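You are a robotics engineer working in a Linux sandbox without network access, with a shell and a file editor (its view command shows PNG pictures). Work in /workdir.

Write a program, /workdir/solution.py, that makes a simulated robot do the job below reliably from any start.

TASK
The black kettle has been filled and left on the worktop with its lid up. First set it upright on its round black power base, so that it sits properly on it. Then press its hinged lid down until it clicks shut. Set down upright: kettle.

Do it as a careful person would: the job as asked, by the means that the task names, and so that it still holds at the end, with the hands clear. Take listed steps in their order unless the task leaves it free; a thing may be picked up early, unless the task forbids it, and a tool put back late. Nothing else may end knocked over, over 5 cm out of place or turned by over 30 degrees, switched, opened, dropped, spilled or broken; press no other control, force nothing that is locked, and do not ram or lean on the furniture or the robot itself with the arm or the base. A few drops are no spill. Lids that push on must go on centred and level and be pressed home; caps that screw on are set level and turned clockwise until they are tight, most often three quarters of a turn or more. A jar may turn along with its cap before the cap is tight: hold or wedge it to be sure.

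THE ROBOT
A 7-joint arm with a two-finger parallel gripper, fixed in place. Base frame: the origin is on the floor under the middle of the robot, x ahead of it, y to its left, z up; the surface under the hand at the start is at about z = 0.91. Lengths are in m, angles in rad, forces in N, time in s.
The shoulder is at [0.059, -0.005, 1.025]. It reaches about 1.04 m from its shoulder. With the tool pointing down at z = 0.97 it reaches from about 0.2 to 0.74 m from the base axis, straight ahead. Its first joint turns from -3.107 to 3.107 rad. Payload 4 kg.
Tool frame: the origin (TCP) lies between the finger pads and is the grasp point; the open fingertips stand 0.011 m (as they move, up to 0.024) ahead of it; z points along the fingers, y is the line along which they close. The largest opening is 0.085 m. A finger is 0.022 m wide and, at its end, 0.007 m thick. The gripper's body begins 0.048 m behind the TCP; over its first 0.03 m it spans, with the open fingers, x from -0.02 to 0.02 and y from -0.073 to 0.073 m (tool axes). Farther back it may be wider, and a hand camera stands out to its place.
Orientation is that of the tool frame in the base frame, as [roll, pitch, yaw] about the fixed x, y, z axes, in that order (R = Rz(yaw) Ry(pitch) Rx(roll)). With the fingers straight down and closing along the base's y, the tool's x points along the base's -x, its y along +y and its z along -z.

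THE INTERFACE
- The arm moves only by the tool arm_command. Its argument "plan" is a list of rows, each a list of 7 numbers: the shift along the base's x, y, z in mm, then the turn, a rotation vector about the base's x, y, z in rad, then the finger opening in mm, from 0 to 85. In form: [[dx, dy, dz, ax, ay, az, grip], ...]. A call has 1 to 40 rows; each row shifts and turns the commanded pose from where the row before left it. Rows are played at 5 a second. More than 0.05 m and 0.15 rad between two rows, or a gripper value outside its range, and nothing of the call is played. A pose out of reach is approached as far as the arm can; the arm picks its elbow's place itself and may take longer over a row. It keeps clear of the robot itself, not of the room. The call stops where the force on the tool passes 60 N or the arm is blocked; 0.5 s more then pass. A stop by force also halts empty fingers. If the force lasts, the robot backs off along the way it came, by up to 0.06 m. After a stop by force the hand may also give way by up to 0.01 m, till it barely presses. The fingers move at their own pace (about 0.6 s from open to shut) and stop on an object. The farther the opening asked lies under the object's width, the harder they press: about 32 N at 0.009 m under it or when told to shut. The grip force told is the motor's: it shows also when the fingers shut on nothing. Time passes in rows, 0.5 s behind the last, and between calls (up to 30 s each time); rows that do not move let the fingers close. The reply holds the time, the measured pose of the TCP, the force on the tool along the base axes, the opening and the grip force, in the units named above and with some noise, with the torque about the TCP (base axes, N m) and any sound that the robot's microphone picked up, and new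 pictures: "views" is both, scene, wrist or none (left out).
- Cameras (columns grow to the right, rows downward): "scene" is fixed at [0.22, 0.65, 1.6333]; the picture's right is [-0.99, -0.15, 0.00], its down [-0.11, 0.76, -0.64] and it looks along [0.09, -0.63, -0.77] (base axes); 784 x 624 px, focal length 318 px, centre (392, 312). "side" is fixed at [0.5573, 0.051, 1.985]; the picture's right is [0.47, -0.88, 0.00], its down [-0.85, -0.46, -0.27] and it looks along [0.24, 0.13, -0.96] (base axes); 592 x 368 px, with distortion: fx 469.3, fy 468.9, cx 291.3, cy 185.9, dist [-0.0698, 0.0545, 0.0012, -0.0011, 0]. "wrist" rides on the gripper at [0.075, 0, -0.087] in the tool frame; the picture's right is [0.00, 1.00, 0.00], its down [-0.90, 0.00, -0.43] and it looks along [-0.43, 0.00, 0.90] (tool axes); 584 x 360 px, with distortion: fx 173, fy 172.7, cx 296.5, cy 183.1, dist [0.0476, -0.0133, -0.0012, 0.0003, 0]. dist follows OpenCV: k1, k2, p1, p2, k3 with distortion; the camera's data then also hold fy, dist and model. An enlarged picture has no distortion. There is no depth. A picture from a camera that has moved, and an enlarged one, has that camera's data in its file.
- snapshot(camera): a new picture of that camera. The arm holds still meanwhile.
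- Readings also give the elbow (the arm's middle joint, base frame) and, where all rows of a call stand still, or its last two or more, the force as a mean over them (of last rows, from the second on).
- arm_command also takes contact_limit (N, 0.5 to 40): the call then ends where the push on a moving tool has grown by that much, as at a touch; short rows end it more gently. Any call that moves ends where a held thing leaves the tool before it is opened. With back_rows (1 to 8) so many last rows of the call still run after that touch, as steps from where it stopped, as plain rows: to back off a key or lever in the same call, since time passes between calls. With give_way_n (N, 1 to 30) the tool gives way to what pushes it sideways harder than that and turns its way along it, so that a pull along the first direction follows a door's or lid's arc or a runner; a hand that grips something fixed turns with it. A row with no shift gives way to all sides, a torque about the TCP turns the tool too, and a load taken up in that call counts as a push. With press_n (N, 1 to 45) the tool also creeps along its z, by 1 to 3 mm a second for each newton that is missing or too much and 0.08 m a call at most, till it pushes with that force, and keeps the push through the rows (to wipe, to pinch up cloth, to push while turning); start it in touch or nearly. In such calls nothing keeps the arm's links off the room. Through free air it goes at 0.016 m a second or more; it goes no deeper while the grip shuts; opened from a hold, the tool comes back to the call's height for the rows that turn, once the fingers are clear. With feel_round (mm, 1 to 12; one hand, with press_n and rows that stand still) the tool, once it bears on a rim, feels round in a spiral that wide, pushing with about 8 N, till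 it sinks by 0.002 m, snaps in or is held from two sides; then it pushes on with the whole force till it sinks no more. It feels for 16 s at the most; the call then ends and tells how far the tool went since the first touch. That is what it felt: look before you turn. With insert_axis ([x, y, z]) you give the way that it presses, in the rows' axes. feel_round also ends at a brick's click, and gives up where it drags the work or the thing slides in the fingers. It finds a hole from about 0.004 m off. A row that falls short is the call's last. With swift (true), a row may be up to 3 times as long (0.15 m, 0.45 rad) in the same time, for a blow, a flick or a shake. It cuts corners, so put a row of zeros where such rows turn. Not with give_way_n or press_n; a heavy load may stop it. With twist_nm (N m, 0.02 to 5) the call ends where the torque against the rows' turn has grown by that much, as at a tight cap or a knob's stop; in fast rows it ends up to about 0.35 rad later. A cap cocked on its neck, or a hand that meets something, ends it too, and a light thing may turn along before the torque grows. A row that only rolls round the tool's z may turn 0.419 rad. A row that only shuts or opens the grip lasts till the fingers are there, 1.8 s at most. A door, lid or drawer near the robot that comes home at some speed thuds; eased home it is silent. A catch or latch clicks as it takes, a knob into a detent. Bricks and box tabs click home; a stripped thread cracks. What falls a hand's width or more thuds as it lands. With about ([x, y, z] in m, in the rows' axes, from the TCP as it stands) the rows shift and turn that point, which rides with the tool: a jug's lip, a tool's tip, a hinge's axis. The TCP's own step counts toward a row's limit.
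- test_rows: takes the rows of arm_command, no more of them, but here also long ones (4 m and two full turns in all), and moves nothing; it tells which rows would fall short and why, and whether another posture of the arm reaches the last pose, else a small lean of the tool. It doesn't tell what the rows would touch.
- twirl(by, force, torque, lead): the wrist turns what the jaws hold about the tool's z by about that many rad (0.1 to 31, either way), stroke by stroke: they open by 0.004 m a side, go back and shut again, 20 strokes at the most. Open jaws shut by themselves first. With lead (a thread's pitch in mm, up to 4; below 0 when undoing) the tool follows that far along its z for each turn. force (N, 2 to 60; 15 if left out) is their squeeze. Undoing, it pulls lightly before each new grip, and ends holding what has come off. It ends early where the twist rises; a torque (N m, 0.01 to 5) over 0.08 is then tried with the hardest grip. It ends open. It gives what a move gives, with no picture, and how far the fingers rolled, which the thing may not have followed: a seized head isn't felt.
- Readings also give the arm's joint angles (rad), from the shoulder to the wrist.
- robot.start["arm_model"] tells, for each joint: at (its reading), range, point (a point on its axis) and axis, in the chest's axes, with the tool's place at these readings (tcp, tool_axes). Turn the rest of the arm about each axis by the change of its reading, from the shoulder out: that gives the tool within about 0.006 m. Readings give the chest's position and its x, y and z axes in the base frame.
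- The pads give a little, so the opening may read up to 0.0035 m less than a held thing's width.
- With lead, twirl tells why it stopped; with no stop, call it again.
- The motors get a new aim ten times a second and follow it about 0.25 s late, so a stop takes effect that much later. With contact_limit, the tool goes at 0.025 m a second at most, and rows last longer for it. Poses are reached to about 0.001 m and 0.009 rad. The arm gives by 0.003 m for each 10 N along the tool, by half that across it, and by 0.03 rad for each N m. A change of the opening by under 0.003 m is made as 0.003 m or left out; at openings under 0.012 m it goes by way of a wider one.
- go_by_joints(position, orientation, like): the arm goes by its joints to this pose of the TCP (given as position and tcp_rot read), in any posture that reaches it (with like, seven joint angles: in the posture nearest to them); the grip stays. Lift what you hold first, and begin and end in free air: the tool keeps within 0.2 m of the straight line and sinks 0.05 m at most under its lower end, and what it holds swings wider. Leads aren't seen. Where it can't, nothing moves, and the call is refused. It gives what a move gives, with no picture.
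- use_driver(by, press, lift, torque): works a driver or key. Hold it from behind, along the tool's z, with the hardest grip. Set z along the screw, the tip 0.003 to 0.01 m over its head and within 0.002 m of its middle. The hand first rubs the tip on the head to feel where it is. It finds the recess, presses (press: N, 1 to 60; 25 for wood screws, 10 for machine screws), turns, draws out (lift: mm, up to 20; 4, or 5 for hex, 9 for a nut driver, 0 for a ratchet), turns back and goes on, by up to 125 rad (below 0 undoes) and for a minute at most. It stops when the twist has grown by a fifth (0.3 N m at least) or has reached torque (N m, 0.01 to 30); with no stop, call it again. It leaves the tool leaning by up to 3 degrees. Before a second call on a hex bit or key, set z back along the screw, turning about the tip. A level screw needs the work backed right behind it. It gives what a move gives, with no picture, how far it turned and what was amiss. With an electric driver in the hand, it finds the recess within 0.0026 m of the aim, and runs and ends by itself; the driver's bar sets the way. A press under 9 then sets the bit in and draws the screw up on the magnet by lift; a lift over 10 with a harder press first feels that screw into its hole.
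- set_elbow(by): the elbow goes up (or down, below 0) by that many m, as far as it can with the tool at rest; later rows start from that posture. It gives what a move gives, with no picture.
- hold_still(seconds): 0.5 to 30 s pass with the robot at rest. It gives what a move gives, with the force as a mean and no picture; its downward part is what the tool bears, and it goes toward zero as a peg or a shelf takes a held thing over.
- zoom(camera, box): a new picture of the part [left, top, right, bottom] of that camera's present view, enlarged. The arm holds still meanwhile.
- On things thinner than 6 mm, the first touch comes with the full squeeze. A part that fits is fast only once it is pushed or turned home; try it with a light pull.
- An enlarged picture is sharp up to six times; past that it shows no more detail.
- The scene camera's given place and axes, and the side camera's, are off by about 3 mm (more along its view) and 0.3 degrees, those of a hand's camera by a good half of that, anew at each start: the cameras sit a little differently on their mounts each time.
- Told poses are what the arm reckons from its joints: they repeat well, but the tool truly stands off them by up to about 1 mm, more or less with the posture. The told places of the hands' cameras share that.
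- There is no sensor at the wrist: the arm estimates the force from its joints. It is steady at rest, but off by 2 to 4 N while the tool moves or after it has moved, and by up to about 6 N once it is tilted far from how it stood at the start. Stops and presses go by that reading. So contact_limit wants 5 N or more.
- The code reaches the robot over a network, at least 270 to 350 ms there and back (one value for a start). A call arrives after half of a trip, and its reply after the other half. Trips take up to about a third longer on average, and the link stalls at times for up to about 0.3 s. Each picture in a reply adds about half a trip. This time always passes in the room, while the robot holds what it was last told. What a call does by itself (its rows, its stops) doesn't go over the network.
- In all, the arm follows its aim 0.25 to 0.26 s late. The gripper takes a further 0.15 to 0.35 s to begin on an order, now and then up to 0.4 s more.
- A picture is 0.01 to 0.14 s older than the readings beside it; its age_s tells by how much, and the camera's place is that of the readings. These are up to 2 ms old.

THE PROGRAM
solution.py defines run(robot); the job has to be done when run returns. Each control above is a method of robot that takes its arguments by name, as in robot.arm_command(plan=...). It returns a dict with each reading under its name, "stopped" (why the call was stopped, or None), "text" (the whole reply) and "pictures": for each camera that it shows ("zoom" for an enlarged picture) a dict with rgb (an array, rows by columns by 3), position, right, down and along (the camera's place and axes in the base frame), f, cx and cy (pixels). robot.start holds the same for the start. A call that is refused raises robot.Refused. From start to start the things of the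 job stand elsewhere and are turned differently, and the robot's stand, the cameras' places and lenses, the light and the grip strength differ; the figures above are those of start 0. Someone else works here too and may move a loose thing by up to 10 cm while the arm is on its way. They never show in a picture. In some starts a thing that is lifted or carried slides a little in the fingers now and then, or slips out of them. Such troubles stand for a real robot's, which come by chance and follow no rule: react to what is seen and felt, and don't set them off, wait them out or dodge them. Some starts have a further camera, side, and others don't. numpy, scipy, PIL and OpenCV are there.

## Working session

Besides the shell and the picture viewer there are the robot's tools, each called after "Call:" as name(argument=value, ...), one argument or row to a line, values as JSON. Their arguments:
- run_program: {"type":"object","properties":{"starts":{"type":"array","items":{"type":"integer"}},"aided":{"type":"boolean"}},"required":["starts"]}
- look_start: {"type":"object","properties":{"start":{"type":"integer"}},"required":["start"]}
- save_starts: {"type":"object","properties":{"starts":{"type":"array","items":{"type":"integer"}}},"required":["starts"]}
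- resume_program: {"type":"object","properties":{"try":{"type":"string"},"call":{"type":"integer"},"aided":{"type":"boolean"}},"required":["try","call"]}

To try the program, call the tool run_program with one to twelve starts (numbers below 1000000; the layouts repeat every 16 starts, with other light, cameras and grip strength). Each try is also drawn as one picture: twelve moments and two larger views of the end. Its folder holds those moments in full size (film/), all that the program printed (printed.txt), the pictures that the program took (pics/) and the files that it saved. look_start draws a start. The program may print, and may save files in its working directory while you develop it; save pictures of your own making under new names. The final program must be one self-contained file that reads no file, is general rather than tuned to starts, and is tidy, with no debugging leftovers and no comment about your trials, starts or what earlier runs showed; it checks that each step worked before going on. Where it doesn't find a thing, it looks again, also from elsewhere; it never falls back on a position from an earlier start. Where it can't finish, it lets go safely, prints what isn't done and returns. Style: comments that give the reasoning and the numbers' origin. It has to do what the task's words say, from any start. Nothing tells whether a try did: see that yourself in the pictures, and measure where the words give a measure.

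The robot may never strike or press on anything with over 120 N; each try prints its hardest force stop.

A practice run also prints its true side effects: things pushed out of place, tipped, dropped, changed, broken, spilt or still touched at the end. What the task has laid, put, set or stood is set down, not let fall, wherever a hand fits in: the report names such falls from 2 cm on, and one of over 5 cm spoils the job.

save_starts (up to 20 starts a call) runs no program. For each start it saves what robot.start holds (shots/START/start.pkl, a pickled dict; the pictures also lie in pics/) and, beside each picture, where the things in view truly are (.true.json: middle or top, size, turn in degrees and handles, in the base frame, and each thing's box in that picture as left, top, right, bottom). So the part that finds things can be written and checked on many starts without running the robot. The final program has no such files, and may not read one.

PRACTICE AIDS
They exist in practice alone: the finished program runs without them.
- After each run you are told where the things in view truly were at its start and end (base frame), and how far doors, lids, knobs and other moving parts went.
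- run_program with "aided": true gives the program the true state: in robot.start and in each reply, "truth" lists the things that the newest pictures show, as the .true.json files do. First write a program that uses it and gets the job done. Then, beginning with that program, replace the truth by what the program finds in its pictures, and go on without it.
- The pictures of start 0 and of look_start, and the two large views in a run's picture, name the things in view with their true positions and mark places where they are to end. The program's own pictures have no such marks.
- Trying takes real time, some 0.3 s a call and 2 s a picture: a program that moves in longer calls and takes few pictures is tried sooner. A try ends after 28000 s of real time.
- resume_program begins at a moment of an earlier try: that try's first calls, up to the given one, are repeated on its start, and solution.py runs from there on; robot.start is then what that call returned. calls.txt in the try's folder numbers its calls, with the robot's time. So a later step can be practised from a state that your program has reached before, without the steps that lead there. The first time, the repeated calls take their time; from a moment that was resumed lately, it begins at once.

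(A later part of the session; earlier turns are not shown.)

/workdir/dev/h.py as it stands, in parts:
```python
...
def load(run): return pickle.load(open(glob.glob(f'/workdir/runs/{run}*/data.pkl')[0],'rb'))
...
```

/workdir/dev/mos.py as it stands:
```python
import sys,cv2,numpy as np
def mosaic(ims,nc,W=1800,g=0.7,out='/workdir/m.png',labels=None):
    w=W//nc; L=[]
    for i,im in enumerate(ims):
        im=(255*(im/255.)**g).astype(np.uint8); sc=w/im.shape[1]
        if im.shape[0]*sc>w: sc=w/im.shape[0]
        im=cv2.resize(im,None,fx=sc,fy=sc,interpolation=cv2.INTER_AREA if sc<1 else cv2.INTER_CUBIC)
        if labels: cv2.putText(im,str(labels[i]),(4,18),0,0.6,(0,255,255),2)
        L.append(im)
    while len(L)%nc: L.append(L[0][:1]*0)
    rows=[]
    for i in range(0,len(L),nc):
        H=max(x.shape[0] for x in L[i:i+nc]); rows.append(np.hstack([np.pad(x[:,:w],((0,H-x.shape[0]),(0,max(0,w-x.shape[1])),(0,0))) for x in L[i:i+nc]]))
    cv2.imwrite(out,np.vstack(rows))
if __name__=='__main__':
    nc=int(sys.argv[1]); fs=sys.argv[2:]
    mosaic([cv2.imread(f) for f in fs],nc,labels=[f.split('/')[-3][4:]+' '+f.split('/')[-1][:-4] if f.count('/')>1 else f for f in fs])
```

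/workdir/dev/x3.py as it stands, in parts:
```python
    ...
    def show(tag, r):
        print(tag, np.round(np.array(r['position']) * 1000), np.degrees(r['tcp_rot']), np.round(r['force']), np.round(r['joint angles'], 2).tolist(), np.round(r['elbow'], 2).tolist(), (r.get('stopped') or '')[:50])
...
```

Call:
run_program(
  starts=[13,2,7],
  aided=true,
)

```text
start 13: the program ran to its end; ended at 165 s after 89 calls; force stops 0; side effects: kettle base cord was pushed out of place; picture: runs/023_start13/film.png
truly, at the start (base frame, m): kettle middle [0.68, 0.1, 1.008], turned 157.0 degrees; kettle base top [0.887, -0.221, 0.927], turned 52.0 degrees; kettle lid middle [0.659, 0.108, 1.166], turned to 81.9 degrees (shut 0.0, open 82.0); hob power key middle [0.367, -0.063, 0.916], slid to -0.0 (shut 0.0, open 0.002); hob minus key middle [0.339, -0.091, 0.916], slid to -0.0 (shut 0.0, open 0.002); hob plus key middle [0.31, -0.12, 0.916], slid to -0.0 (shut 0.0, open 0.002); hob one zone key middle [0.268, -0.162, 0.916], slid to -0.0 (shut 0.0, open 0.002); pan lid middle [0.438, -0.269, 1.021], turned -135.0 degrees; hob two zone key middle [0.24, -0.19, 0.916], slid to -0.0 (shut 0.0, open 0.002); hob three zone key middle [0.211, -0.218, 0.916], slid to -0.0 (shut 0.0, open 0.002); saucepan middle [0.422, -0.322, 0.967], turned -107.0 degrees; dryer dial middle [0.371, -0.043, 0.762], turned to 0.0 degrees (shut 0.0, open 300.0); hob four zone key middle [0.183, -0.247, 0.916], slid to -0.0 (shut 0.0, open 0.002); kettle switch middle [0.695, 0.198, 0.932], turned to -0.0 degrees (shut 0.0, open 14.0); pan lid middle [0.643, -0.325, 1.031], turned -135.0 degrees
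truly, at the end (base frame, m): kettle middle [0.885, -0.213, 1.024], turned 94.0 degrees; kettle base top [0.891, -0.249, 0.927], turned 83.0 degrees; kettle lid middle [0.887, -0.241, 1.125], turned to -0.0 degrees (shut 0.0, open 82.0); pan lid middle [0.643, -0.325, 1.031], turned -135.0 degrees; pan lid middle [0.438, -0.269, 1.021], turned -135.0 degrees; stew pan middle [0.643, -0.325, 0.964], turned -135.0 degrees; saucepan middle [0.422, -0.322, 0.967], turned -107.0 degrees; grease filter flap middle [0.571, -0.458, 1.543], turned to 0.4 degrees (shut 0.0, open 70.0); kettle plug middle [0.981, -0.254, 1.2], turned -135.0 degrees; kettle cord middle [0.875, -0.282, 1.019]; kettle socket switch middle [1.023, -0.222, 1.2], turned to 16.0 degrees (shut 0.0, open 16.0)
truly, parts that move: kettle lid turns from 0 (shut) to 82 (open) degrees: 81.9 at the start, -0 to 81.9 on the way, -0 at the end; hob power key slides from 0 (shut) to 2 (open) mm: -0 at the start, -0 to -0 on the way, -0 at the end; hob minus key slides from 0 (shut) to 2 (open) mm: -0 at the start, -0 to -0 on the way, -0 at the end; hob plus key slides from 0 (shut) to 2 (open) mm: -0 at the start, -0 to -0 on the way, -0 at the end; hob one zone key slides from 0 (shut) to 2 (open) mm: -0 at the start, -0 to -0 on the way, -0 at the end; hob two zone key slides from 0 (shut) to 2 (open) mm: -0 at the start, -0 to -0 on the way, -0 at the end; hob three zone key slides from 0 (shut) to 2 (open) mm: -0 at the start, -0 to -0 on the way, -0 at the end; dryer dial turns from 0 (shut) to 300 (open) degrees: 0 at the start, 0 to 0 on the way, 0 at the end
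K[ 4  1 -4] ey0.1 eB[-3  6] T k-b[-12  27  29] ln[ 0.3 -0.4] by71 lid82 | F[  0   3 -14] g46.1/18 q[-0.4  0.8 -0.4  1.3 -0.4  0.2  1.4]
 95.1 hold      K [ 891 -239  926] y95 ln[-0.1 -0.5] s0.69 B s0.63 k-b[-1  7 16] | eK[ 3  1 -4] ey-0.2 eB[1 4] T k-b[-3 10 20] ln[ 0.5 -0.5] by83 lid82 | F[ -2   5 -14] g46.1/18 q[-0.5  0.8 -0.4  1.2 -0.4  0.2  1.4]
   STOP stopped in row 7: the arm was blocked; the commanded pose is now the measured one
 99.0 hold      K [ 892 -244  922] y95 ln[-0.2 -0.3] s0.65 B s0.56 k-b[ 1  3 12] | eK[ 3 -1 -4] ey-0.1 eB[0 2] T k-b[-3  6 16] ln[ 0.  -0.2] by83 lid82 | F[ -2   4 -12] g46.1/18 q[-0.5  0.8 -0.5  1.2 -0.4  0.2  1.4]
   STOP stopped in row 8: the force on the tool changed by as much as was asked; the commanded pos
102.4 down      K [ 891 -244  922] y95 ln[ 0.3 -0.4] s0.65 B s0.56 k-b[ 0  3 12] | eK[ 5  2 -6] ey1.3 eB[0 2] T k-b[-5  3 18] ln[1.5 0.5] by83 lid82 | F[ -1   5 -10] g46.1/17
   swing [-1.1  0.  -0.7  1.6 -0.7  0.7  1.1] [-0.4 -0.1 -0.1  1.7 -0.1  0.4  0.2] far top 1.45 low 1.24
118.4 find      1.43 0.5 0.61
118.4 kettle    K [ 889 -244  926] y94 ln[0.  0.1] s0.50 B s0.56 k-b[-2  3 16] | eK[1 1 0] ey-0.3 eB[0 2] T k-b[-4  5 16] ln[ 0.  -0.1] by83 lid82 | F[-2  3 -1] g46.8/0
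   swing [-0.4 -0.1 -0.1  1.7 -0.1  0.4  0.2] [-0.4  0.  -0.1  1.5 -0.1  0.7  0.1] far top 1.47 low 1.26
122.0 base      K [ 892 -243  924] y95 ln[-0.2  0.4] s0.61 B s0.63 k-b[-2  5 14] | eK[ 5  1 -2] ey0.4 eB[4 1] T k-b[-4  5 16] ln[ 0.  -0.1] by83 lid82 | F[ 0  3 -1] g46.8/0
134.3 pushed    K [ 892 -243  924] y95 ln[-0.2  0.4] s0.61 B s0.63 k-b[-2  5 14] | eK[ 5  1 -2] ey0.4 eB[4 1] T k-b[-4  5 16] ln[ 0.  -0.1] by83 lid3 | F[-2  3 -2] g0.0/27 q[-0.8  0.7 -0.5  1.1 -0.7  0.4  1.2]
   STOP stopped in row 11: the force on the tool changed by as much as was asked; the commanded po
    heard: click 147.5
147.5 pressed   1.0 -0.59 9.3 15.0
   swing [-1.4  0.1 -0.7  1.6 -1.   0.9  1.3] [-0.5 -0.1 -0.1  1.7 -0.1  0.4  0.2] far top 1.43 low 1.22
158.5 find      1.43 0.35 0.02
158.5 find      0.0 0.48 0.0
158.5 kettle    K [ 895 -244  924] y95 ln[-0.3  0.6] s0.48 B s0.63 k-b[ 0  4 14] | eK[ 7  0 -2] ey0.9 eB[4 1] T k-b[-4  5 16] ln[ 0.  -0.1] by83 lid-0 | F[-2  3 -1] g0.0/27
   swing [-0.5 -0.1 -0.1  1.7 -0.1  0.4  0.2] [-0.5  0.  -0.1  1.5 -0.1  0.7  0.1] far top 1.47 low 1.26
162.7 base      K [ 893 -244  924] y95 ln[0.1 0.2] s0.57 B s0.64 k-b[-2  4 14] | eK[ 5  0 -2] ey0.5 eB[4 0] T k-b[-4  5 16] ln[ 0.  -0.1] by83 lid-0 | F[-2  3  0] g0.0/27
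Done

start 2: the program ran to its end; ended at 219 s after 114 calls; force stops 0; side effects: none; picture: runs/023_start2/film.png
truly, at the start (base frame, m): kettle middle [0.625, 0.229, 1.008], turned 119.0 degrees; kettle base top [0.805, -0.117, 0.927], turned 55.0 degrees; kettle lid middle [0.614, 0.248, 1.166], turned to 81.9 degrees (shut 0.0, open 82.0); hob power key middle [0.332, -0.028, 0.916], slid to -0.0 (shut 0.0, open 0.002); hob minus key middle [0.303, -0.056, 0.916], slid to -0.0 (shut 0.0, open 0.002); hob plus key middle [0.275, -0.084, 0.916], slid to -0.0 (shut 0.0, open 0.002); kettle switch middle [0.697, 0.297, 0.932], turned to -0.0 degrees (shut 0.0, open 14.0); pan lid middle [0.403, -0.233, 1.021], turned -135.0 degrees; dryer water tank middle [0.636, 0.131, 0.762], slid to 0.0 (shut 0.0, open 0.26); hob one zone key middle [0.233, -0.127, 0.916], slid to -0.0 (shut 0.0, open 0.002); saucepan middle [0.387, -0.287, 0.967], turned -107.0 degrees; dryer dial middle [0.336, -0.008, 0.762], turned to 0.0 degrees (shut 0.0, open 300.0); kettle cord middle [0.819, -0.138, 1.03]; pan lid middle [0.608, -0.29, 1.031], turned -135.0 degrees; hob two zone key middle [0.204, -0.155, 0.916], slid to -0.0 (shut 0.0, open 0.002); kettle base middle [0.805, -0.117, 0.921], turned 55.0 degrees
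truly, at the end (base frame, m): kettle middle [0.786, -0.112, 1.024], turned 127.0 degrees; kettle base top [0.805, -0.143, 0.927], turned 75.0 degrees; kettle lid middle [0.803, -0.135, 1.125], turned to -0.0 degrees (shut 0.0, open 82.0); pan lid middle [0.403, -0.233, 1.021], turned -135.0 degrees; pan lid middle [0.608, -0.29, 1.031], turned -135.0 degrees; saucepan middle [0.387, -0.287, 0.967], turned -107.0 degrees; stew pan middle [0.608, -0.29, 0.964], turned -135.0 degrees; kettle cord middle [0.808, -0.186, 1.028]; hob power key middle [0.332, -0.028, 0.916], slid to -0.0 (shut 0.0, open 0.002); hob minus key middle [0.303, -0.056, 0.916], slid to -0.0 (shut 0.0, open 0.002); grease filter flap middle [0.536, -0.423, 1.543], turned to 0.4 degrees (shut 0.0, open 70.0); hob plus key middle [0.275, -0.084, 0.916], slid to -0.0 (shut 0.0, open 0.002)
truly, parts that move: kettle lid turns from 0 (shut) to 82 (open) degrees: 81.9 at the start, -0 to 81.9 on the way, -0 at the end; hob power key slides from 0 (shut) to 2 (open) mm: -0 at the start, -0 to -0 on the way, -0 at the end; hob minus key slides from 0 (shut) to 2 (open) mm: -0 at the start, -0 to -0 on the way, -0 at the end; hob plus key slides from 0 (shut) to 2 (open) mm: -0 at the start, -0 to -0 on the way, -0 at the end; kettle switch turns from 0 (shut) to 14 (open) degrees: -0 at the start, -0 to -0 on the way, 0 at the end; dryer water tank slides from 0 (shut) to 260 (open) mm: 0 at the start, 0 to 0 on the way, 0 at the end; hob one zone key slides from 0 (shut) to 2 (open) mm: -0 at the start, -0 to -0 on the way, -0 at the end; dryer dial turns from 0 (shut) to 300 (open) degrees: 0 at the start, 0 to 0 on the way, 0 at the end
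76 k-b[ 8 17 26] | eK[ 1 -1 -1] ey0.6 eB[-1  1] T k-b[ 7 19 27] ln[-0.5  1.1] by65 lid82 | F[  1   2 -13] g46.1/20 q[-0.3  0.5  0.   1.7 -1.5  0.7  2.6]
146.3 hold      K [ 807 -128  938] y126 ln[0.3 0.8] s0.69 B s0.68 k-b[ 3 10 28] | eK[ 1  0 -2] ey0.4 eB[-1  0] T k-b[ 2 10 29] ln[0.5 0.7] by71 lid82 | F[  1   0 -13] g46.1/21 q[-0.3  0.5  0.   1.7 -1.4  0.7  2.5]
149.4 hold      K [ 805 -137  937] y127 ln[0.1 0.3] s0.69 B s0.71 k-b[ 2  6 27] | eK[ 0  0 -1] ey0.6 eB[0 0] T k-b[ 1  6 28] ln[0.2 0.3] by75 lid82 | F[  0   1 -13] g46.1/20 q[-0.3  0.5  0.1  1.6 -1.4  0.8  2.5]
   STOP stopped in row 13: the force on the tool changed by as much as was asked; the commanded po
153.8 down      K [ 807 -138  927] y127 ln[1.4 0.4] s0.69 B s0.71 k-b[ 3  5 17] | eK[ 0 -1 -1] ey0.0 eB[0 0] T k-b[ 3  7 18] ln[1.2 0.6] by75 lid82 | F[ 0  3 -7] g46.1/20
   swing [-0.4  0.2  0.2  1.4 -1.   1.2  1.6] [-0.2 -0.3  0.   1.9 -0.1  0.5  0.1] far top 1.45 low 1.23
170.4 find      1.43 0.45 0.67
170.4 kettle    K [ 805 -136  927] y127 ln[0.1 0.1] s0.45 B s0.71 k-b[ 1  8 17] | eK[-1  2  1] ey0.3 eB[-1  0] T k-b[ 1  6 16] ln[ 0. -0.] by75 lid82 | F[0 0 1] g46.8/0
   swing [-0.2 -0.3  0.   1.9 -0.1  0.5  0.1] [-0.2 -0.2  0.   1.7 -0.1  0.8  0.1] far top 1.44 low 1.26
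173.9 base      K [ 807 -135  925] y128 ln[-0.1  0.2] s0.55 B s0.61 k-b[ 2  8 15] | eK[ 1  2 -1] ey0.5 eB[0 0] T k-b[ 1  6 16] ln[ 0. -0.] by75 lid82 | F[0 1 1] g46.8/0
187.2 pushed    K [ 807 -135  925] y128 ln[-0.1  0.2] s0.55 B s0.61 k-b[ 2  8 15] | eK[ 1  2 -1] ey0.5 eB[0 0] T k-b[ 1  6 16] ln[ 0. -0.] by75 lid3 | F[0 1 1] g0.0/23 q[-0.3  0.8  0.7  1.  -1.7  1.5  1.6]
   STOP stopped in row 11: the force on the tool changed by as much as was asked; the commanded po
    heard: click 197.4
197.4 pressed   1.0 -0.03 8.3 9.0
   swing [-0.6  0.5  0.7  1.1 -1.5  1.9  1.6] [-0.2 -0.4  0.1  2.2 -0.   0.   0.1] far top 1.43 low 1.18
   swing [-0.2 -0.4  0.1  2.2 -0.   0.   0.1] [-0.2 -0.3  0.   1.9 -0.   0.5  0.1] far top 1.42 low 1.25
212.3 find      1.43 0.28 0.02
212.3 find      0.0 0.5 0.0
212.3 kettle    K [ 806 -136  927] y128 ln[0.7 0.8] s0.50 B s0.61 k-b[ 1  7 17] | eK[2 2 1] ey0.9 eB[0 0] T k-b[ 0  6 16] ln[-0.  0.] by75 lid-0 | F[0 1 1] g0.0/23
   swing [-0.2 -0.3  0.   1.9 -0.   0.5  0.1] [-0.2 -0.2  0.   1.7 -0.   0.8  0.1] far top 1.44 low 1.26
216.6 base      K [ 808 -136  925] y128 ln[0.2 0.6] s0.57 B s0.59 k-b[ 3  7 15] | eK[ 3  2 -1] ey0.7 eB[0 0] T k-b[ 0  6 16] ln[-0.  0.] by75 lid-0 | F[0 2 1] g0.0/23
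Done

start 7: the program ran to its end; ended at 449 s after 230 calls; force stops 0; side effects: none; picture: runs/023_start7/film.png
truly, at the start (base frame, m): kettle middle [0.634, 0.078, 1.008], turned -169.0 degrees; kettle base top [0.893, -0.135, 0.927], turned 144.0 degrees; kettle lid middle [0.613, 0.074, 1.166], turned to 81.9 degrees (shut 0.0, open 82.0); kettle switch middle [0.593, 0.169, 0.932], turned to -0.0 degrees (shut 0.0, open 14.0); hob power key middle [0.332, -0.028, 0.916], slid to -0.0 (shut 0.0, open 0.002); pan lid middle [0.403, -0.233, 1.021], turned -135.0 degrees; hob minus key middle [0.303, -0.056, 0.916], slid to -0.0 (shut 0.0, open 0.002); hob plus key middle [0.275, -0.084, 0.916], slid to -0.0 (shut 0.0, open 0.002); saucepan middle [0.387, -0.287, 0.967], turned -107.0 degrees; pan lid middle [0.608, -0.29, 1.031], turned -135.0 degrees; hob one zone key middle [0.233, -0.127, 0.916], slid to -0.0 (shut 0.0, open 0.002); stew pan middle [0.608, -0.29, 0.964], turned -135.0 degrees; hob two zone key middle [0.204, -0.155, 0.916], slid to -0.0 (shut 0.0, open 0.002); dryer dial middle [0.336, -0.008, 0.762], turned to 0.0 degrees (shut 0.0, open 300.0); dryer water tank middle [0.636, 0.131, 0.762], slid to 0.0 (shut 0.0, open 0.26); hob three zone key middle [0.176, -0.183, 0.916], slid to -0.0 (shut 0.0, open 0.002)
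truly, at the end (base frame, m): kettle middle [0.877, -0.109, 1.024], turned 122.0 degrees; kettle lid middle [0.866, -0.091, 1.182], turned to 81.9 degrees (shut 0.0, open 82.0); pan lid middle [0.608, -0.29, 1.031], turned -135.0 degrees; kettle plug middle [0.945, -0.219, 1.2], turned -135.0 degrees; pan lid middle [0.403, -0.233, 1.021], turned -135.0 degrees; stew pan middle [0.608, -0.29, 0.964], turned -135.0 degrees; kettle socket switch middle [0.988, -0.187, 1.2], turned to 16.0 degrees (shut 0.0, open 16.0); cooker isolator switch middle [1.012, -0.163, 1.195], turned to 16.0 degrees (shut 0.0, open 16.0); kettle cord middle [0.881, -0.233, 1.001]; saucepan middle [0.387, -0.287, 0.967], turned -107.0 degrees
truly, parts that move: kettle lid turns from 0 (shut) to 82 (open) degrees: 81.9 at the start, 81.8 to 82 on the way, 81.9 at the end; kettle switch turns from 0 (shut) to 14 (open) degrees: -0 at the start, -0 to -0 on the way, 0 at the end; hob power key slides from 0 (shut) to 2 (open) mm: -0 at the start, -0 to -0 on the way, -0 at the end; hob minus key slides from 0 (shut) to 2 (open) mm: -0 at the start, -0 to -0 on the way, -0 at the end; hob plus key slides from 0 (shut) to 2 (open) mm: -0 at the start, -0 to -0 on the way, -0 at the end; hob one zone key slides from 0 (shut) to 2 (open) mm: -0 at the start, -0 to -0 on the way, -0 at the end; hob two zone key slides from 0 (shut) to 2 (open) mm: -0 at the start, -0 to -0 on the way, -0 at the end; dryer dial turns from 0 (shut) to 300 (open) degrees: 0 at the start, 0 to 0 on the way, 0 at the end
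0.8  0.1] [-0.1 -0.4  0.   2.2 -0.   0.   0. ] far top 1.47 low 1.25
   swing [-0.1 -0.4  0.   2.2 -0.   0.   0. ] [-1.4  0.6 -1.9  1.6  0.6  0.7  0.2] far top 1.44 low 1.10
388.8 ready     K [723 -54 910] y116 ln[ 0. -0.] s0.60 B s0.59 k-b[-169   82    0] | eK[-1  0  0] ey0.1 eB[-1 -1] T k-b[-169   82    0] ln[-0.1  0. ] by144 lid82 | F[-2 -2 -4] g46.4/0 q[-1.1  0.5 -1.   2.2  0.7 -0.3  0.3]
403.7 hold      K [724 -57 949] y115 ln[2.1 0.2] s0.58 B s0.64 k-b[-168   81   39] | eK[-1 -1 -3] ey-0.3 eB[-1 -3] T k-b[-168   79   41] ln[2.4 0.4] by144 lid82 | F[ -1  -3 -15] g43.5/22 q[-0.8  0.6 -1.   2.   0.8 -0.1  0.4]
407.2 hold      K [710 -36 948] y122 ln[ 0.7 -0. ] s0.63 B s0.60 k-b[-182  102   38] | eK[-1 -2 -2] ey-0.1 eB[-1 -3] T k-b[-182  101   39] ln[0.6 0.2] by144 lid82 | F[ -1  -2 -16] g43.5/22 q[-1.   0.7 -1.2  2.   0.9  0.   0.5]
411.5 hold      K [743 -54 937] y122 ln[0.1 0.2] s0.64 B s0.59 k-b[-149   83   27] | eK[ 0  0 -1] ey0.2 eB[-1 -3] T k-b[-150   81   28] ln[ 0.1 -0. ] by144 lid82 | F[ -2  -1 -16] g43.5/22 q[-1.   0.8 -1.3  1.9  0.9  0.1  0.5]
415.5 hold      K [773 -72 936] y121 ln[-0.3 -0. ] s0.64 B s0.56 k-b[-118   65   26] | eK[ 0 -1 -1] ey0.2 eB[-1 -3] T k-b[-119   64   27] ln[-0.5 -0. ] by144 lid82 | F[ -1  -1 -16] g43.5/22 q[-1.   0.9 -1.3  1.7  0.9  0.2  0.6]
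420.5 hold      K [808 -91 937] y122 ln[ 0.2 -0.1] s0.58 B s0.51 k-b[-84  46  27] | eK[ 0 -2 -1] ey0.0 eB[-1 -2] T k-b[-84  47  28] ln[-0.1  0.1] by144 lid82 | F[ -1  -3 -16] g43.5/22 q[-1.   1.1 -1.4  1.6  1.   0.4  0.6]
424.4 hold      K [ 840 -109  936] y122 ln[-0.2  0.1] s0.57 B s0.59 k-b[-52  28  26] | eK[ 1 -1 -1] ey0.1 eB[-1 -2] T k-b[-53  26  27] ln[-0.3 -0.2] by144 lid82 | F[ -1   0 -17] g43.5/22 q[-0.9  1.1 -1.4  1.5  1.   0.5  0.7]
429.2 hold      K [ 869 -130  937] y119 ln[-0.5 -0.5] s0.61 B s0.70 k-b[-23   8  27] | eK[-4 -3 -2] ey-1.8 eB[ 0 -2] T k-b[-19   9  29] ln[-0.5 -0.1] by144 lid82 | F[ -1  -2 -17] g43.5/22 q[-0.9  1.2 -1.5  1.3  1.   0.6  0.8]
432.5 hold      K [ 891 -139  938] y121 ln[ 0.5 -0.4] s0.61 B s0.62 k-b[-2 -1 28] | eK[-5 -3 -1] ey-1.7 eB[ 0 -2] T k-b[ 3  0 28] ln[0.7 0.1] by144 lid82 | F[ -1  -2 -17] g43.5/22 q[-0.8  1.3 -1.5  1.2  1.   0.6  0.9]
   STOP stopped in row 12: the force on the tool changed by as much as was asked; the commanded po
437.0 down      K [ 891 -138  926] y121 ln[ 1.1 -0.4] s0.61 B s0.62 k-b[-1 -1 16] | eK[-4 -3 -1] ey-1.1 eB[ 0 -2] T k-b[ 2  0 18] ln[1.3 0.2] by144 lid82 | F[ -2   0 -11] g43.5/21
Not done: too many attempts
```

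```bash
cd /workdir && cat > dev/show.sh <<'E'
# usage: show.sh RUN [pattern]
for d in /workdir/runs/$1*; do echo "== $d"; sed -E 's/ k-b\[[^]]*\] \|/ |/; s/  +/ /g; s/\[ /[/g; s/ lid82//; s/K \[[^]]*\] //; s/ ln\[[^]]*\] s/ s/' $d/printed.txt | grep -E "${2:-.}" | cut -c1-170; done
E
sh dev/show.sh 023_start7 | grep -v swing | head -75; python3 - <<'E'
exec(open('dev/h.py').read())
for r in ('023_start13','023_start2','020_start13','020_start14','020_start2','019_start13'):
    D=load(r); print(r); last=None
    for d in D:
        for n,t in d['truth'].items():
            if 'cord' in n and t!=last:
                if last is None: print('   ',t)
                last=t
    print('   ',last)
E
```

```text
== /workdir/runs/023_start7
 17.3 survey y-171 s0.38 B s0.44 | eK[-1 2 0] ey-1.9 eB[1 1] T k-b[-228 219 0] ln[-0.2 -0.2] by144 | F[0 -4 -2] g85.1/0
 22.1 find 1.43 0.56 0.54
 22.1 kettle y-170 s0.56 B s0.44 | eK[0 1 0] ey-0.6 eB[1 1] T k-b[-228 219 0] ln[-0.2 -0.2] by144 | F[-1 -3 -1] g85.1/0
 26.2 base y-170 s0.56 B s0.67 | eK[0 1 0] ey-0.6 eB[-3 1] T k-b[-228 219 0] ln[-0.2 -0.2] by144 | F[0 -3 -2] g85.1/0
 26.2 swivel -22.91 -10.0 50.0
 33.8 ready y-170 s0.61 B s0.67 | eK[0 1 0] ey-0.7 eB[-3 1] T k-b[-228 219 0] ln[-0.2 -0.2] by144 | F[-1 -3 -1] g42.0/0 q[0.1 -0.1 -0.2 2.3 0.6 0.3 -0.8]
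 43.9 swivelled y167 s0.61 B s0.67 | eK[-2 -4 0] ey-2.0 eB[-3 1] T k-b[-226 231 0] ln[-0.2 0.2] by144 | F[-3 -4 1] g23.2/38 q[0.6 0.2 -0. 1.9 0.9 0.8 -1.6]
 56.4 find 1.43 0.54 0.43
 56.4 kettle y169 s0.54 B s0.67 | eK[0 0 0] ey-0.2 eB[-3 1] T k-b[-226 231 0] ln[-0.2 -0.1] by144 | F[-1 -3 -1] g42.4/0
 60.6 base y169 s0.54 B s0.68 | eK[0 0 0] ey-0.2 eB[-3 1] T k-b[-226 231 0] ln[-0.2 -0.1] by144 | F[1 -3 -1] g42.4/0
 60.6 route [-137.0, 136.0, 116.0] [-59.0, 8.0, 116.0] 0.0
 76.8 ready y169 s0.60 B s0.68 | eK[0 0 0] ey-0.1 eB[-3 1] T k-b[-226 231 0] ln[-0.2 -0.1] by144 | F[-2 -2 -2] g47.7/0 q[-1.2 1.1 -1.3 1.7 -0. 1. 1.8]
 91.4 hold y168 s0.72 B s0.50 | eK[1 -2 -4] ey-0.4 eB[-1 -1] T k-b[-223 230 40] ln[1.7 -0.1] by144 | F[-2 -2 -16] g44.1/21 q[-1. 1. -1.4 1.7 0. 0.8 1.9]
 96.5 hold y138 s0.72 B s0.51 | eK[0 0 0] ey0.1 eB[-1 -2] T k-b[-176 175 40] ln[0.8 -0.6] by144 | F[-1 -2 -15] g44.1/21 q[-1. 0.8 -1.3 1.9 -0.1 0.2 1.6]
101.2 hold y116 s0.69 B s0.47 | eK[0 -1 0] ey0.4 eB[-1 -2] T k-b[-141 138 34] ln[-0.4 -0.3] by144 | F[-1 -2 -16] g44.1/21 q[-0.7 0.6 -1. 1.9 -0.3 -0.1 1.4]
105.2 hold y117 s0.68 B s0.49 | eK[0 -1 0] ey0.0 eB[-1 -2] T k-b[-119 107 35] ln[-0.3 -0. ] by144 | F[-2 -2 -17] g44.1/20 q[-0.7 0.7 -1. 1.8 -0.2 -0. 1.4]
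109.1 hold y116 s0.59 B s0.51 | eK[-1 -2 0] ey0.0 eB[-1 -2] T k-b[-100 73 35] ln[0.1 0.2] by144 | F[-2 -2 -16] g44.1/21 q[-0.8 0.7 -1. 1.7 -0.2 0. 1.5]
113.9 hold y116 s0.54 B s0.55 | eK[-3 -2 -1] ey-0.9 eB[-1 -2] T k-b[-79 42 36] ln[-0.6 -0. ] by144 | F[0 -3 -15] g44.1/21 q[-0.8 0.8 -1. 1.6 -0.2 0.2 1.5]
118.0 hold y117 s0.56 B s0.73 | eK[-1 0 -2] ey0.2 eB[0 -2] T k-b[-58 8 35] ln[0.1 0.4] by144 | F[-1 -2 -17] g44.1/21 q[-0.8 0.9 -1. 1.5 -0.1 0.2 1.5]
122.1 hold y116 s0.60 B s0.62 | eK[-5 -2 0] ey-1.8 eB[0 -2] T k-b[-18 1 36] ln[0.4 0. ] by144 | F[0 -2 -16] g44.1/21 q[-0.7 0.9 -0.9 1.4 -0.1 0.3 1.5]
126.3 hold y116 s0.60 B s0.62 | eK[-5 -3 0] ey-2.0 eB[0 -3] T k-b[4 0 35] ln[-0.4 0. ] by144 | F[-1 -2 -17] g44.1/21 q[-0.7 0.9 -0.9 1.3 -0.1 0.4 1.5]
 STOP stopped in row 16: the force on the tool changed by as much as was asked; the commanded po
131.5 down y116 s0.60 B s0.62 | eK[-5 -3 0] ey-1.3 eB[0 -3] T k-b[3 -1 16] ln[0.5 0.3] by144 | F[0 -1 -12] g44.1/21
147.4 find 1.43 0.44 0.69
147.4 kettle y114 s0.44 B s0.62 | eK[-15 1 4] ey-3.8 eB[0 -3] T k-b[4 -2 16] ln[0.1 0. ] by144 | F[0 -4 -2] g48.8/0
151.1 base y116 s0.46 B s0.43 | eK[-9 2 1] ey-1.3 eB[9 -2] T k-b[4 -2 16] ln[0.1 0. ] by144 | F[0 -3 -1] g48.8/0
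151.1 route [-176.0, 81.0, 116.0] [-58.0, -11.0, 116.0] 0.0
165.3 ready y117 s0.50 B s0.43 | eK[-4 1 1] ey-0.7 eB[9 -2] T k-b[4 -2 16] ln[0.1 0. ] by144 | F[-2 -2 -1] g48.8/0 q[-1. 0.9 -1.2 1.6 0.5 0.2 0.7]
178.3 hold y116 s0.47 B s0.63 | eK[-7 1 -7] ey-1.4 eB[1 -3] T k-b[3 -3 36] ln[2.2 -0.2] by144 | F[-1 -2 -17] g43.1/22 q[-0.8 1. -1.2 1.3 0.7 0.4 0.9]
183.8 hold y116 s0.46 B s0.60 | eK[-5 1 -8] ey-0.6 eB[0 -3] T k-b[-81 35 47] ln[2.9 0.2] by144 | F[0 -3 -16] g43.1/21 q[-0.9 0.8 -1.1 1.6 0.6 0.1 0.8]
188.5 hold y116 s0.62 B s0.63 | eK[-1 -2 -2] ey-0.1 eB[0 -3] T k-b[-165 80 43] ln[1.6 0.5] by144 | F[-1 -2 -17] g43.1/21 q[-0.9 0.6 -1.1 1.9 0.6 -0.1 0.7]
 STOP stopped in row 26: the force on the tool changed by as much as was asked; the commanded po
195.7 down y116 s0.62 B s0.63 | eK[-1 -2 -3] ey0.0 eB[0 -3] T k-b[-164 80 3] ln[2.4 0.6] by144 | F[-1 -1 -11] g43.1/22
215.2 find 1.43 0.44 0.53
215.2 kettle y115 s0.44 B s0.63 | eK[-2 1 0] ey-0.4 eB[0 -3] T k-b[-165 80 0] ln[-0.1 0. ] by144 | F[1 -2 -3] g46.0/0
219.3 base y115 s0.44 B s0.60 | eK[-2 1 0] ey-0.4 eB[-1 0] T k-b[-165 80 0] ln[-0.1 0. ] by144 | F[2 -4 -2] g46.0/0
219.3 route [-184.0, 100.0, 121.0] [-52.0, 28.0, 121.0] 1.0
234.2 ready y116 s0.60 B s0.60 | eK[-1 0 0] ey0.2 eB[-1 0] T k-b[-165 80 0] ln[-0.1 0. ] by144 | F[-1 -2 -3] g46.0/0 q[-1.1 0.5 -1. 2.2 0.7 -0.3 0.3]
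248.8 hold y115 s0.59 B s0.59 | eK[-2 -1 -4] ey-0.4 eB[-1 -2] T k-b[-165 77 41] ln[2.5 0.1] by144 | F[0 -3 -16] g43.1/21 q[-0.8 0.6 -1. 1.9 0.8 -0.1 0.4]
252.4 hold y122 s0.63 B s0.61 | eK[-1 -2 -2] ey-0.2 eB[-1 -3] T k-b[-184 101 39] ln[0.6 0.2] by144 | F[0 -3 -16] g43.1/21 q[-1. 0.7 -1.3 2. 0.9 0. 0.5]
256.6 hold y122 s0.65 B s0.61 | eK[0 -1 0] ey0.3 eB[-1 -2] T k-b[-151 82 28] ln[0.1 0. ] by144 | F[-1 -3 -16] g43.1/22 q[-1. 0.8 -1.3 1.9 0.9 0.1 0.5]
260.5 hold y122 s0.63 B s0.56 | eK[0 -1 -1] ey0.2 eB[-1 -2] T k-b[-119 63 28] ln[-0.3 -0.1] by144 | F[-1 -1 -17] g43.1/21 q[-1. 0.9 -1.3 1.7 0.9 0.2 0.6]
264.5 hold y122 s0.59 B s0.54 | eK[0 -1 0] ey0.2 eB[-1 -2] T k-b[-86 46 27] ln[-0.4 0.2] by144 | F[-3 -4 -18] g43.1/22 q[-1. 1. -1.4 1.6 0.9 0.3 0.7]
269.4 hold y122 s0.58 B s0.56 | eK[-1 0 -1] ey0.3 eB[-1 -2] T k-b[-51 28 28] ln[-0.1 0.1] by144 | F[-3 -2 -16] g43.1/21 q[-0.9 1.1 -1.4 1.5 1. 0.5 0.7]
273.6 hold y120 s0.60 B s0.69 | eK[-4 -4 0] ey-2.0 eB[0 -2] T k-b[-18 10 27] ln[-0.6 -0.1] by144 | F[0 -1 -16] g43.5/22 q[-0.9 1.2 -1.5 1.3 1. 0.6 0.8]
277.1 hold y121 s0.62 B s0.61 | eK[-5 -5 0] ey-1.9 eB[0 -2] T k-b[3 1 28] ln[0. 0.5] by144 | F[-1 -2 -15] g43.5/21 q[-0.8 1.3 -1.5 1.2 0.9 0.6 0.9]
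 STOP stopped in row 13: the force on the tool changed by as much as was asked; the commanded po
281.7 down y121 s0.62 B s0.61 | eK[-3 -2 -1] ey-0.6 eB[0 -2] T k-b[1 -2 18] ln[1.2 0.1] by144 | F[0 -2 -10] g43.5/21
301.2 find 1.43 0.41 0.65
301.2 kettle y118 s0.41 B s0.61 | eK[-13 3 4] ey-3.3 eB[0 -2] T k-b[1 -2 16] ln[0.1 0. ] by144 | F[0 -3 -2] g48.8/0
305.0 base y121 s0.44 B s0.43 | eK[-10 2 0] ey-0.4 eB[8 -2] T k-b[1 -2 16] ln[0.1 0. ] by144 | F[-1 -2 -2] g48.8/0
305.0 route [-175.0, 81.0, 116.0] [-58.0, -11.0, 116.0] 0.0
319.1 ready y119 s0.46 B s0.43 | eK[-6 2 1] ey-2.0 eB[8 -2] T k-b[1 -2 16] ln[0.1 0. ] by144 | F[0 -1 -2] g48.8/0 q[-1. 1. -1.2 1.5 0.3 0.4 1. ]
332.8 hold y118 s0.53 B s0.63 | eK[-6 -1 -3] ey-2.5 eB[1 -4] T k-b[0 -3 39] ln[2.3 -0.3] by144 | F[-2 -2 -16] g43.5/20 q[-0.8 1. -1.2 1.3 0.5 0.4 1.1]
338.3 hold y118 s0.54 B s0.58 | eK[0 0 -2] ey-0.2 eB[0 -4] T k-b[-85 36 39] ln[1.5 -0.9] by144 | F[-1 -3 -17] g43.5/20 q[-0.9 0.8 -1.1 1.6 0.4 0.2 1. ]
343.9 hold y116 s0.62 B s0.63 | eK[0 -2 1] ey0.1 eB[0 -4] T k-b[-169 80 36] ln[0.2 -0.2] by144 | F[-1 -1 -17] g43.5/21 q[-0.9 0.6 -1.1 2. 0.4 -0.1 0.9]
 STOP stopped in row 22: the force on the tool changed by as much as was asked; the commanded po
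350.6 down y116 s0.62 B s0.63 | eK[-1 -2 1] ey-0.1 eB[0 -4] T k-b[-168 81 0] ln[0.6 0.1] by144 | F[-1 -1 -14] g43.5/21
370.0 find 1.43 0.44 0.5
370.0 kettle y115 s0.44 B s0.63 | eK[-1 0 0] ey-0.6 eB[0 -4] T k-b[-169 82 0] ln[-0.1 0. ] by144 | F[1 -3 -3] g46.4/0
374.0 base y115 s0.44 B s0.59 | eK[-1 0 0] ey-0.6 eB[-1 -1] T k-b[-169 82 0] ln[-0.1 0. ] by144 | F[1 -2 -2] g46.4/0
374.0 route [-184.0, 100.0, 121.0] [-52.0, 28.0, 121.0] 1.0
388.8 ready y116 s0.60 B s0.59 | eK[-1 0 0] ey0.1 eB[-1 -1] T k-b[-169 82 0] ln[-0.1 0. ] by144 | F[-2 -2 -4] g46.4/0 q[-1.1 0.5 -1. 2.2 0.7 -0.3 0.3]
403.7 hold y115 s0.58 B s0.64 | eK[-1 -1 -3] ey-0.3 eB[-1 -3] T k-b[-168 79 41] ln[2.4 0.4] by144 | F[-1 -3 -15] g43.5/22 q[-0.8 0.6 -1. 2. 0.8 -0.1 0.4]
407.2 hold y122 s0.63 B s0.60 | eK[-1 -2 -2] ey-0.1 eB[-1 -3] T k-b[-182 101 39] ln[0.6 0.2] by144 | F[-1 -2 -16] g43.5/22 q[-1. 0.7 -1.2 2. 0.9 0. 0.5]
411.5 hold y122 s0.64 B s0.59 | eK[0 0 -1] ey0.2 eB[-1 -3] T k-b[-150 81 28] ln[0.1 -0. ] by144 | F[-2 -1 -16] g43.5/22 q[-1. 0.8 -1.3 1.9 0.9 0.1 0.5]
415.5 hold y121 s0.64 B s0.56 | eK[0 -1 -1] ey0.2 eB[-1 -3] T k-b[-119 64 27] ln[-0.5 -0. ] by144 | F[-1 -1 -16] g43.5/22 q[-1. 0.9 -1.3 1.7 0.9 0.2 0.6]
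420.5 hold y122 s0.58 B s0.51 | eK[0 -2 -1] ey0.0 eB[-1 -2] T k-b[-84 47 28] ln[-0.1 0.1] by144 | F[-1 -3 -16] g43.5/22 q[-1. 1.1 -1.4 1.6 1. 0.4 0.6]
424.4 hold y122 s0.57 B s0.59 | eK[1 -1 -1] ey0.1 eB[-1 -2] T k-b[-53 26 27] ln[-0.3 -0.2] by144 | F[-1 0 -17] g43.5/22 q[-0.9 1.1 -1.4 1.5 1. 0.5 0.7]
429.2 hold y119 s0.61 B s0.70 | eK[-4 -3 -2] ey-1.8 eB[0 -2] T k-b[-19 9 29] ln[-0.5 -0.1] by144 | F[-1 -2 -17] g43.5/22 q[-0.9 1.2 -1.5 1.3 1. 0.6 0.8]
432.5 hold y121 s0.61 B s0.62 | eK[-5 -3 -1] ey-1.7 eB[0 -2] T k-b[3 0 28] ln[0.7 0.1] by144 | F[-1 -2 -17] g43.5/22 q[-0.8 1.3 -1.5 1.2 1. 0.6 0.9]
 STOP stopped in row 12: the force on the tool changed by as much as was asked; the commanded po
437.0 down y121 s0.61 B s0.62 | eK[-4 -3 -1] ey-1.1 eB[0 -2] T k-b[2 0 18] ln[1.3 0.2] by144 | F[-2 0 -11] g43.5/21
Not done: too many attempts
023_start13
    {'name': 'kettle cord', 'centre': [0.868, -0.204, 1.018], 'corners': [[0.973, -0.246, 1.163], [0.973, -0.246, 1.17], [0.787, -0.148, 0.936], [0.782, -0.177, 0.973]], 'top_z': 1.17}
    {'name': 'kettle cord', 'centre': [0.875, -0.282, 1.019], 'corners': [[0.923, -0.303, 1.049], [0.973, -0.246, 1.17], [0.777, -0.246, 0.937], [0.794, -0.285, 0.97]], 'top_z': 1.17}
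023_start2
    {'name': 'kettle cord', 'centre': [0.819, -0.138, 1.03], 'corners': [[0.938, -0.211, 1.163], [0.938, -0.211, 1.17], [0.716, -0.065, 0.936], [0.716, -0.065, 0.929]], 'top_z': 1.17}
    {'name': 'kettle cord', 'centre': [0.808, -0.186, 1.028], 'corners': [[0.937, -0.211, 1.163], [0.938, -0.211, 1.17], [0.703, -0.124, 0.929], [0.704, -0.125, 0.936]], 'top_z': 1.17}
020_start13
    {'name': 'kettle cord', 'centre': [0.868, -0.204, 1.018], 'corners': [[0.973, -0.246, 1.163], [0.973, -0.246, 1.17], [0.787, -0.148, 0.936], [0.782, -0.177, 0.973]], 'top_z': 1.17}
    {'name': 'kettle cord', 'centre': [0.872, -0.274, 1.022], 'corners': [[0.925, -0.299, 1.064], [0.973, -0.246, 1.17], [0.783, -0.226, 0.937], [0.796, -0.269, 0.975]], 'top_z': 1.17}
020_start14
    {'name': 'kettle cord', 'centre': [0.827, -0.192, 1.03], 'corners': [[0.938, -0.282, 1.163], [0.938, -0.281, 1.17], [0.734, -0.103, 0.923], [0.731, -0.104, 0.937]], 'top_z': 1.17}
    {'name': 'kettle cord', 'centre': [0.817, -0.21, 1.03], 'corners': [[0.937, -0.282, 1.163], [0.938, -0.281, 1.17], [0.731, -0.114, 0.923], [0.728, -0.117, 0.936]], 'top_z': 1.17}
020_start2
    {'name': 'kettle cord', 'centre': [0.819, -0.138, 1.03], 'corners': [[0.938, -0.211, 1.163], [0.938, -0.211, 1.17], [0.716, -0.065, 0.936], [0.716, -0.065, 0.929]], 'top_z': 1.17}
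    {'name': 'kettle cord', 'centre': [0.849, -0.194, 1.003], 'corners': [[0.938, -0.212, 1.155], [0.938, -0.211, 1.169], [0.741, -0.127, 0.923], [0.741, -0.129, 0.93]], 'top_z': 1.169}
019_start13
    {'name': 'kettle cord', 'centre': [0.868, -0.204, 1.018], 'corners': [[0.973, -0.246, 1.163], [0.973, -0.246, 1.17], [0.787, -0.148, 0.936], [0.782, -0.177, 0.973]], 'top_z': 1.17}
    {'name': 'kettle cord', 'centre': [0.864, -0.228, 1.022], 'corners': [[0.948, -0.26, 1.113], [0.973, -0.247, 1.17], [0.789, -0.154, 0.941], [0.786, -0.188, 0.975]], 'top_z': 1.17}
```

View /workdir/runs/023_start13/film.png

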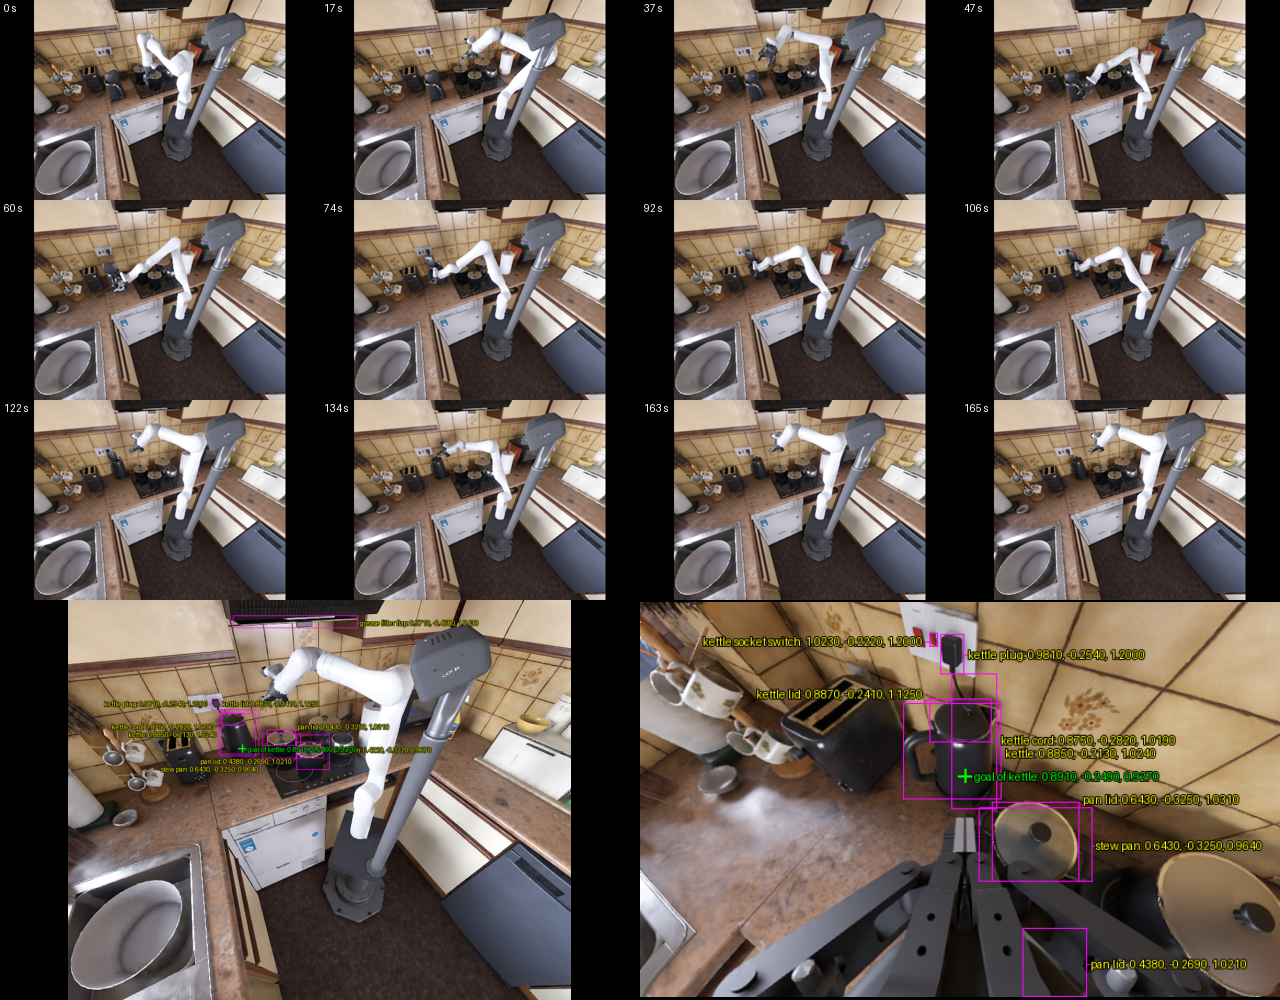

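```bash
cd /workdir && cat > solution.py <<'E'
def run(robot):
    for cam in ('scene','side','wrist'):
        for t in robot.snapshot(camera=cam).get('truth') or []:
            if t['name'] in ('kettle cord','kettle base'): print(cam,t)
E
for r in 016_start13 016_start14 020_start13 020_start2; do tail -n 1 runs/$r/calls.txt; done
```

```text
31 52.4 s zoom
31 49.9 s zoom
72 148.4 s zoom
62 112.9 s zoom
```

Call:
resume_program(
  try="016_start13",
  call=30,
  aided=true,
)

```text
start 13: the program ran to its end; ended at 54 s after 3 calls; force stops 0; side effects: none; picture: runs/024_start13/film.png
truly, at the start (base frame, m): kettle middle [0.68, 0.1, 1.008], turned 157.0 degrees; kettle base top [0.887, -0.221, 0.927], turned 52.0 degrees; kettle lid middle [0.659, 0.108, 1.166], turned to 81.9 degrees (shut 0.0, open 82.0); hob power key middle [0.367, -0.063, 0.916], slid to -0.0 (shut 0.0, open 0.002); hob minus key middle [0.339, -0.091, 0.916], slid to -0.0 (shut 0.0, open 0.002); hob plus key middle [0.31, -0.12, 0.916], slid to -0.0 (shut 0.0, open 0.002); hob one zone key middle [0.268, -0.162, 0.916], slid to -0.0 (shut 0.0, open 0.002); pan lid middle [0.438, -0.269, 1.021], turned -135.0 degrees; hob two zone key middle [0.24, -0.19, 0.916], slid to -0.0 (shut 0.0, open 0.002); hob three zone key middle [0.211, -0.218, 0.916], slid to -0.0 (shut 0.0, open 0.002); saucepan middle [0.422, -0.322, 0.967], turned -107.0 degrees; dryer dial middle [0.371, -0.043, 0.762], turned to 0.0 degrees (shut 0.0, open 300.0); hob four zone key middle [0.183, -0.247, 0.916], slid to -0.0 (shut 0.0, open 0.002); kettle switch middle [0.695, 0.198, 0.932], turned to -0.0 degrees (shut 0.0, open 14.0); pan lid middle [0.643, -0.325, 1.031], turned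 -135.0 degrees
truly, at the end (base frame, m): kettle middle [0.68, 0.1, 1.008], turned 157.0 degrees; kettle base top [0.853, -0.224, 0.93], turned 93.0 degrees; kettle lid middle [0.659, 0.108, 1.166], turned to 81.9 degrees (shut 0.0, open 82.0); kettle cord middle [0.84, -0.246, 1.029]; pan lid middle [0.611, -0.333, 1.031], turned -128.0 degrees; kettle base middle [0.852, -0.224, 0.925], turned 93.0 degrees; stew pan middle [0.615, -0.333, 0.964], turned -129.0 degrees; kettle plug middle [0.981, -0.254, 1.2], turned -134.0 degrees; cooker isolator switch middle [1.047, -0.198, 1.195], turned to 16.0 degrees (shut 0.0, open 16.0); pan lid middle [0.438, -0.269, 1.021], turned -135.0 degrees; saucepan middle [0.422, -0.322, 0.967], turned -107.0 degrees; toaster lever middle [1.016, 0.038, 1.037], slid to -0.0 (shut 0.0, open 0.076); toaster browning dial middle [0.927, 0.084, 0.948], turned to 100.0 degrees (shut 0.0, open 250.0); toaster middle [1.037, 0.016, 1.005], turned -135.0 degrees; kettle switch middle [0.695, 0.198, 0.932], turned to -0.0 degrees (shut 0.0, open 14.0); hob power key middle [0.367, -0.063, 0.916], slid to -0.0 (shut 0.0, open 0.002)
truly, parts that move: kettle lid turns from 0 (shut) to 82 (open) degrees: 81.9 at the start, 81.9 to 81.9 on the way, 81.9 at the end; hob power key slides from 0 (shut) to 2 (open) mm: -0 at the start, -0 to -0 on the way, -0 at the end; hob minus key slides from 0 (shut) to 2 (open) mm: -0 at the start, -0 to -0 on the way, -0 at the end; hob plus key slides from 0 (shut) to 2 (open) mm: -0 at the start, -0 to -0 on the way, -0 at the end; hob one zone key slides from 0 (shut) to 2 (open) mm: -0 at the start, -0 to -0 on the way, -0 at the end; hob two zone key slides from 0 (shut) to 2 (open) mm: -0 at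 the start, -0 to -0 on the way, -0 at the end; hob three zone key slides from 0 (shut) to 2 (open) mm: -0 at the start, -0 to -0 on the way, -0 at the end; dryer dial turns from 0 (shut) to 300 (open) degrees: 0 at the start, 0 to 0 on the way, 0 at the end
scene {'name': 'kettle base', 'top': [0.853, -0.224, 0.93], 'size': [0.02, 0.02], 'yaw': 93.0}
scene {'name': 'kettle cord', 'centre': [0.84, -0.246, 1.029], 'corners': [[0.972, -0.247, 1.163], [0.972, -0.246, 1.17], [0.732, -0.233, 0.945], [0.737, -0.254, 0.981]], 'top_z': 1.17}
scene {'name': 'kettle base', 'centre': [0.852, -0.224, 0.925], 'size': [0.179, 0.179, 0.023], 'yaw': 93.0, 'tilt': 2, 'foot_top_z': [0.908, 0.941]}
side {'name': 'kettle base', 'top': [0.853, -0.224, 0.93], 'size': [0.02, 0.02], 'yaw': 93.0}
side {'name': 'kettle cord', 'centre': [0.84, -0.246, 1.029], 'corners': [[0.972, -0.247, 1.163], [0.972, -0.246, 1.17], [0.732, -0.233, 0.945], [0.737, -0.254, 0.981]], 'top_z': 1.17}
side {'name': 'kettle base', 'centre': [0.852, -0.224, 0.925], 'size': [0.179, 0.179, 0.023], 'yaw': 93.0, 'tilt': 2, 'foot_top_z': [0.908, 0.941]}
wrist {'name': 'kettle base', 'top': [0.853, -0.224, 0.93], 'size': [0.02, 0.02], 'yaw': 93.0}
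wrist {'name': 'kettle cord', 'centre': [0.84, -0.246, 1.029], 'corners': [[0.972, -0.247, 1.163], [0.972, -0.246, 1.17], [0.732, -0.233, 0.945], [0.737, -0.254, 0.981]], 'top_z': 1.17}
wrist {'name': 'kettle base', 'centre': [0.852, -0.224, 0.925], 'size': [0.179, 0.179, 0.023], 'yaw': 93.0, 'tilt': 2, 'foot_top_z': [0.908, 0.941]}
```

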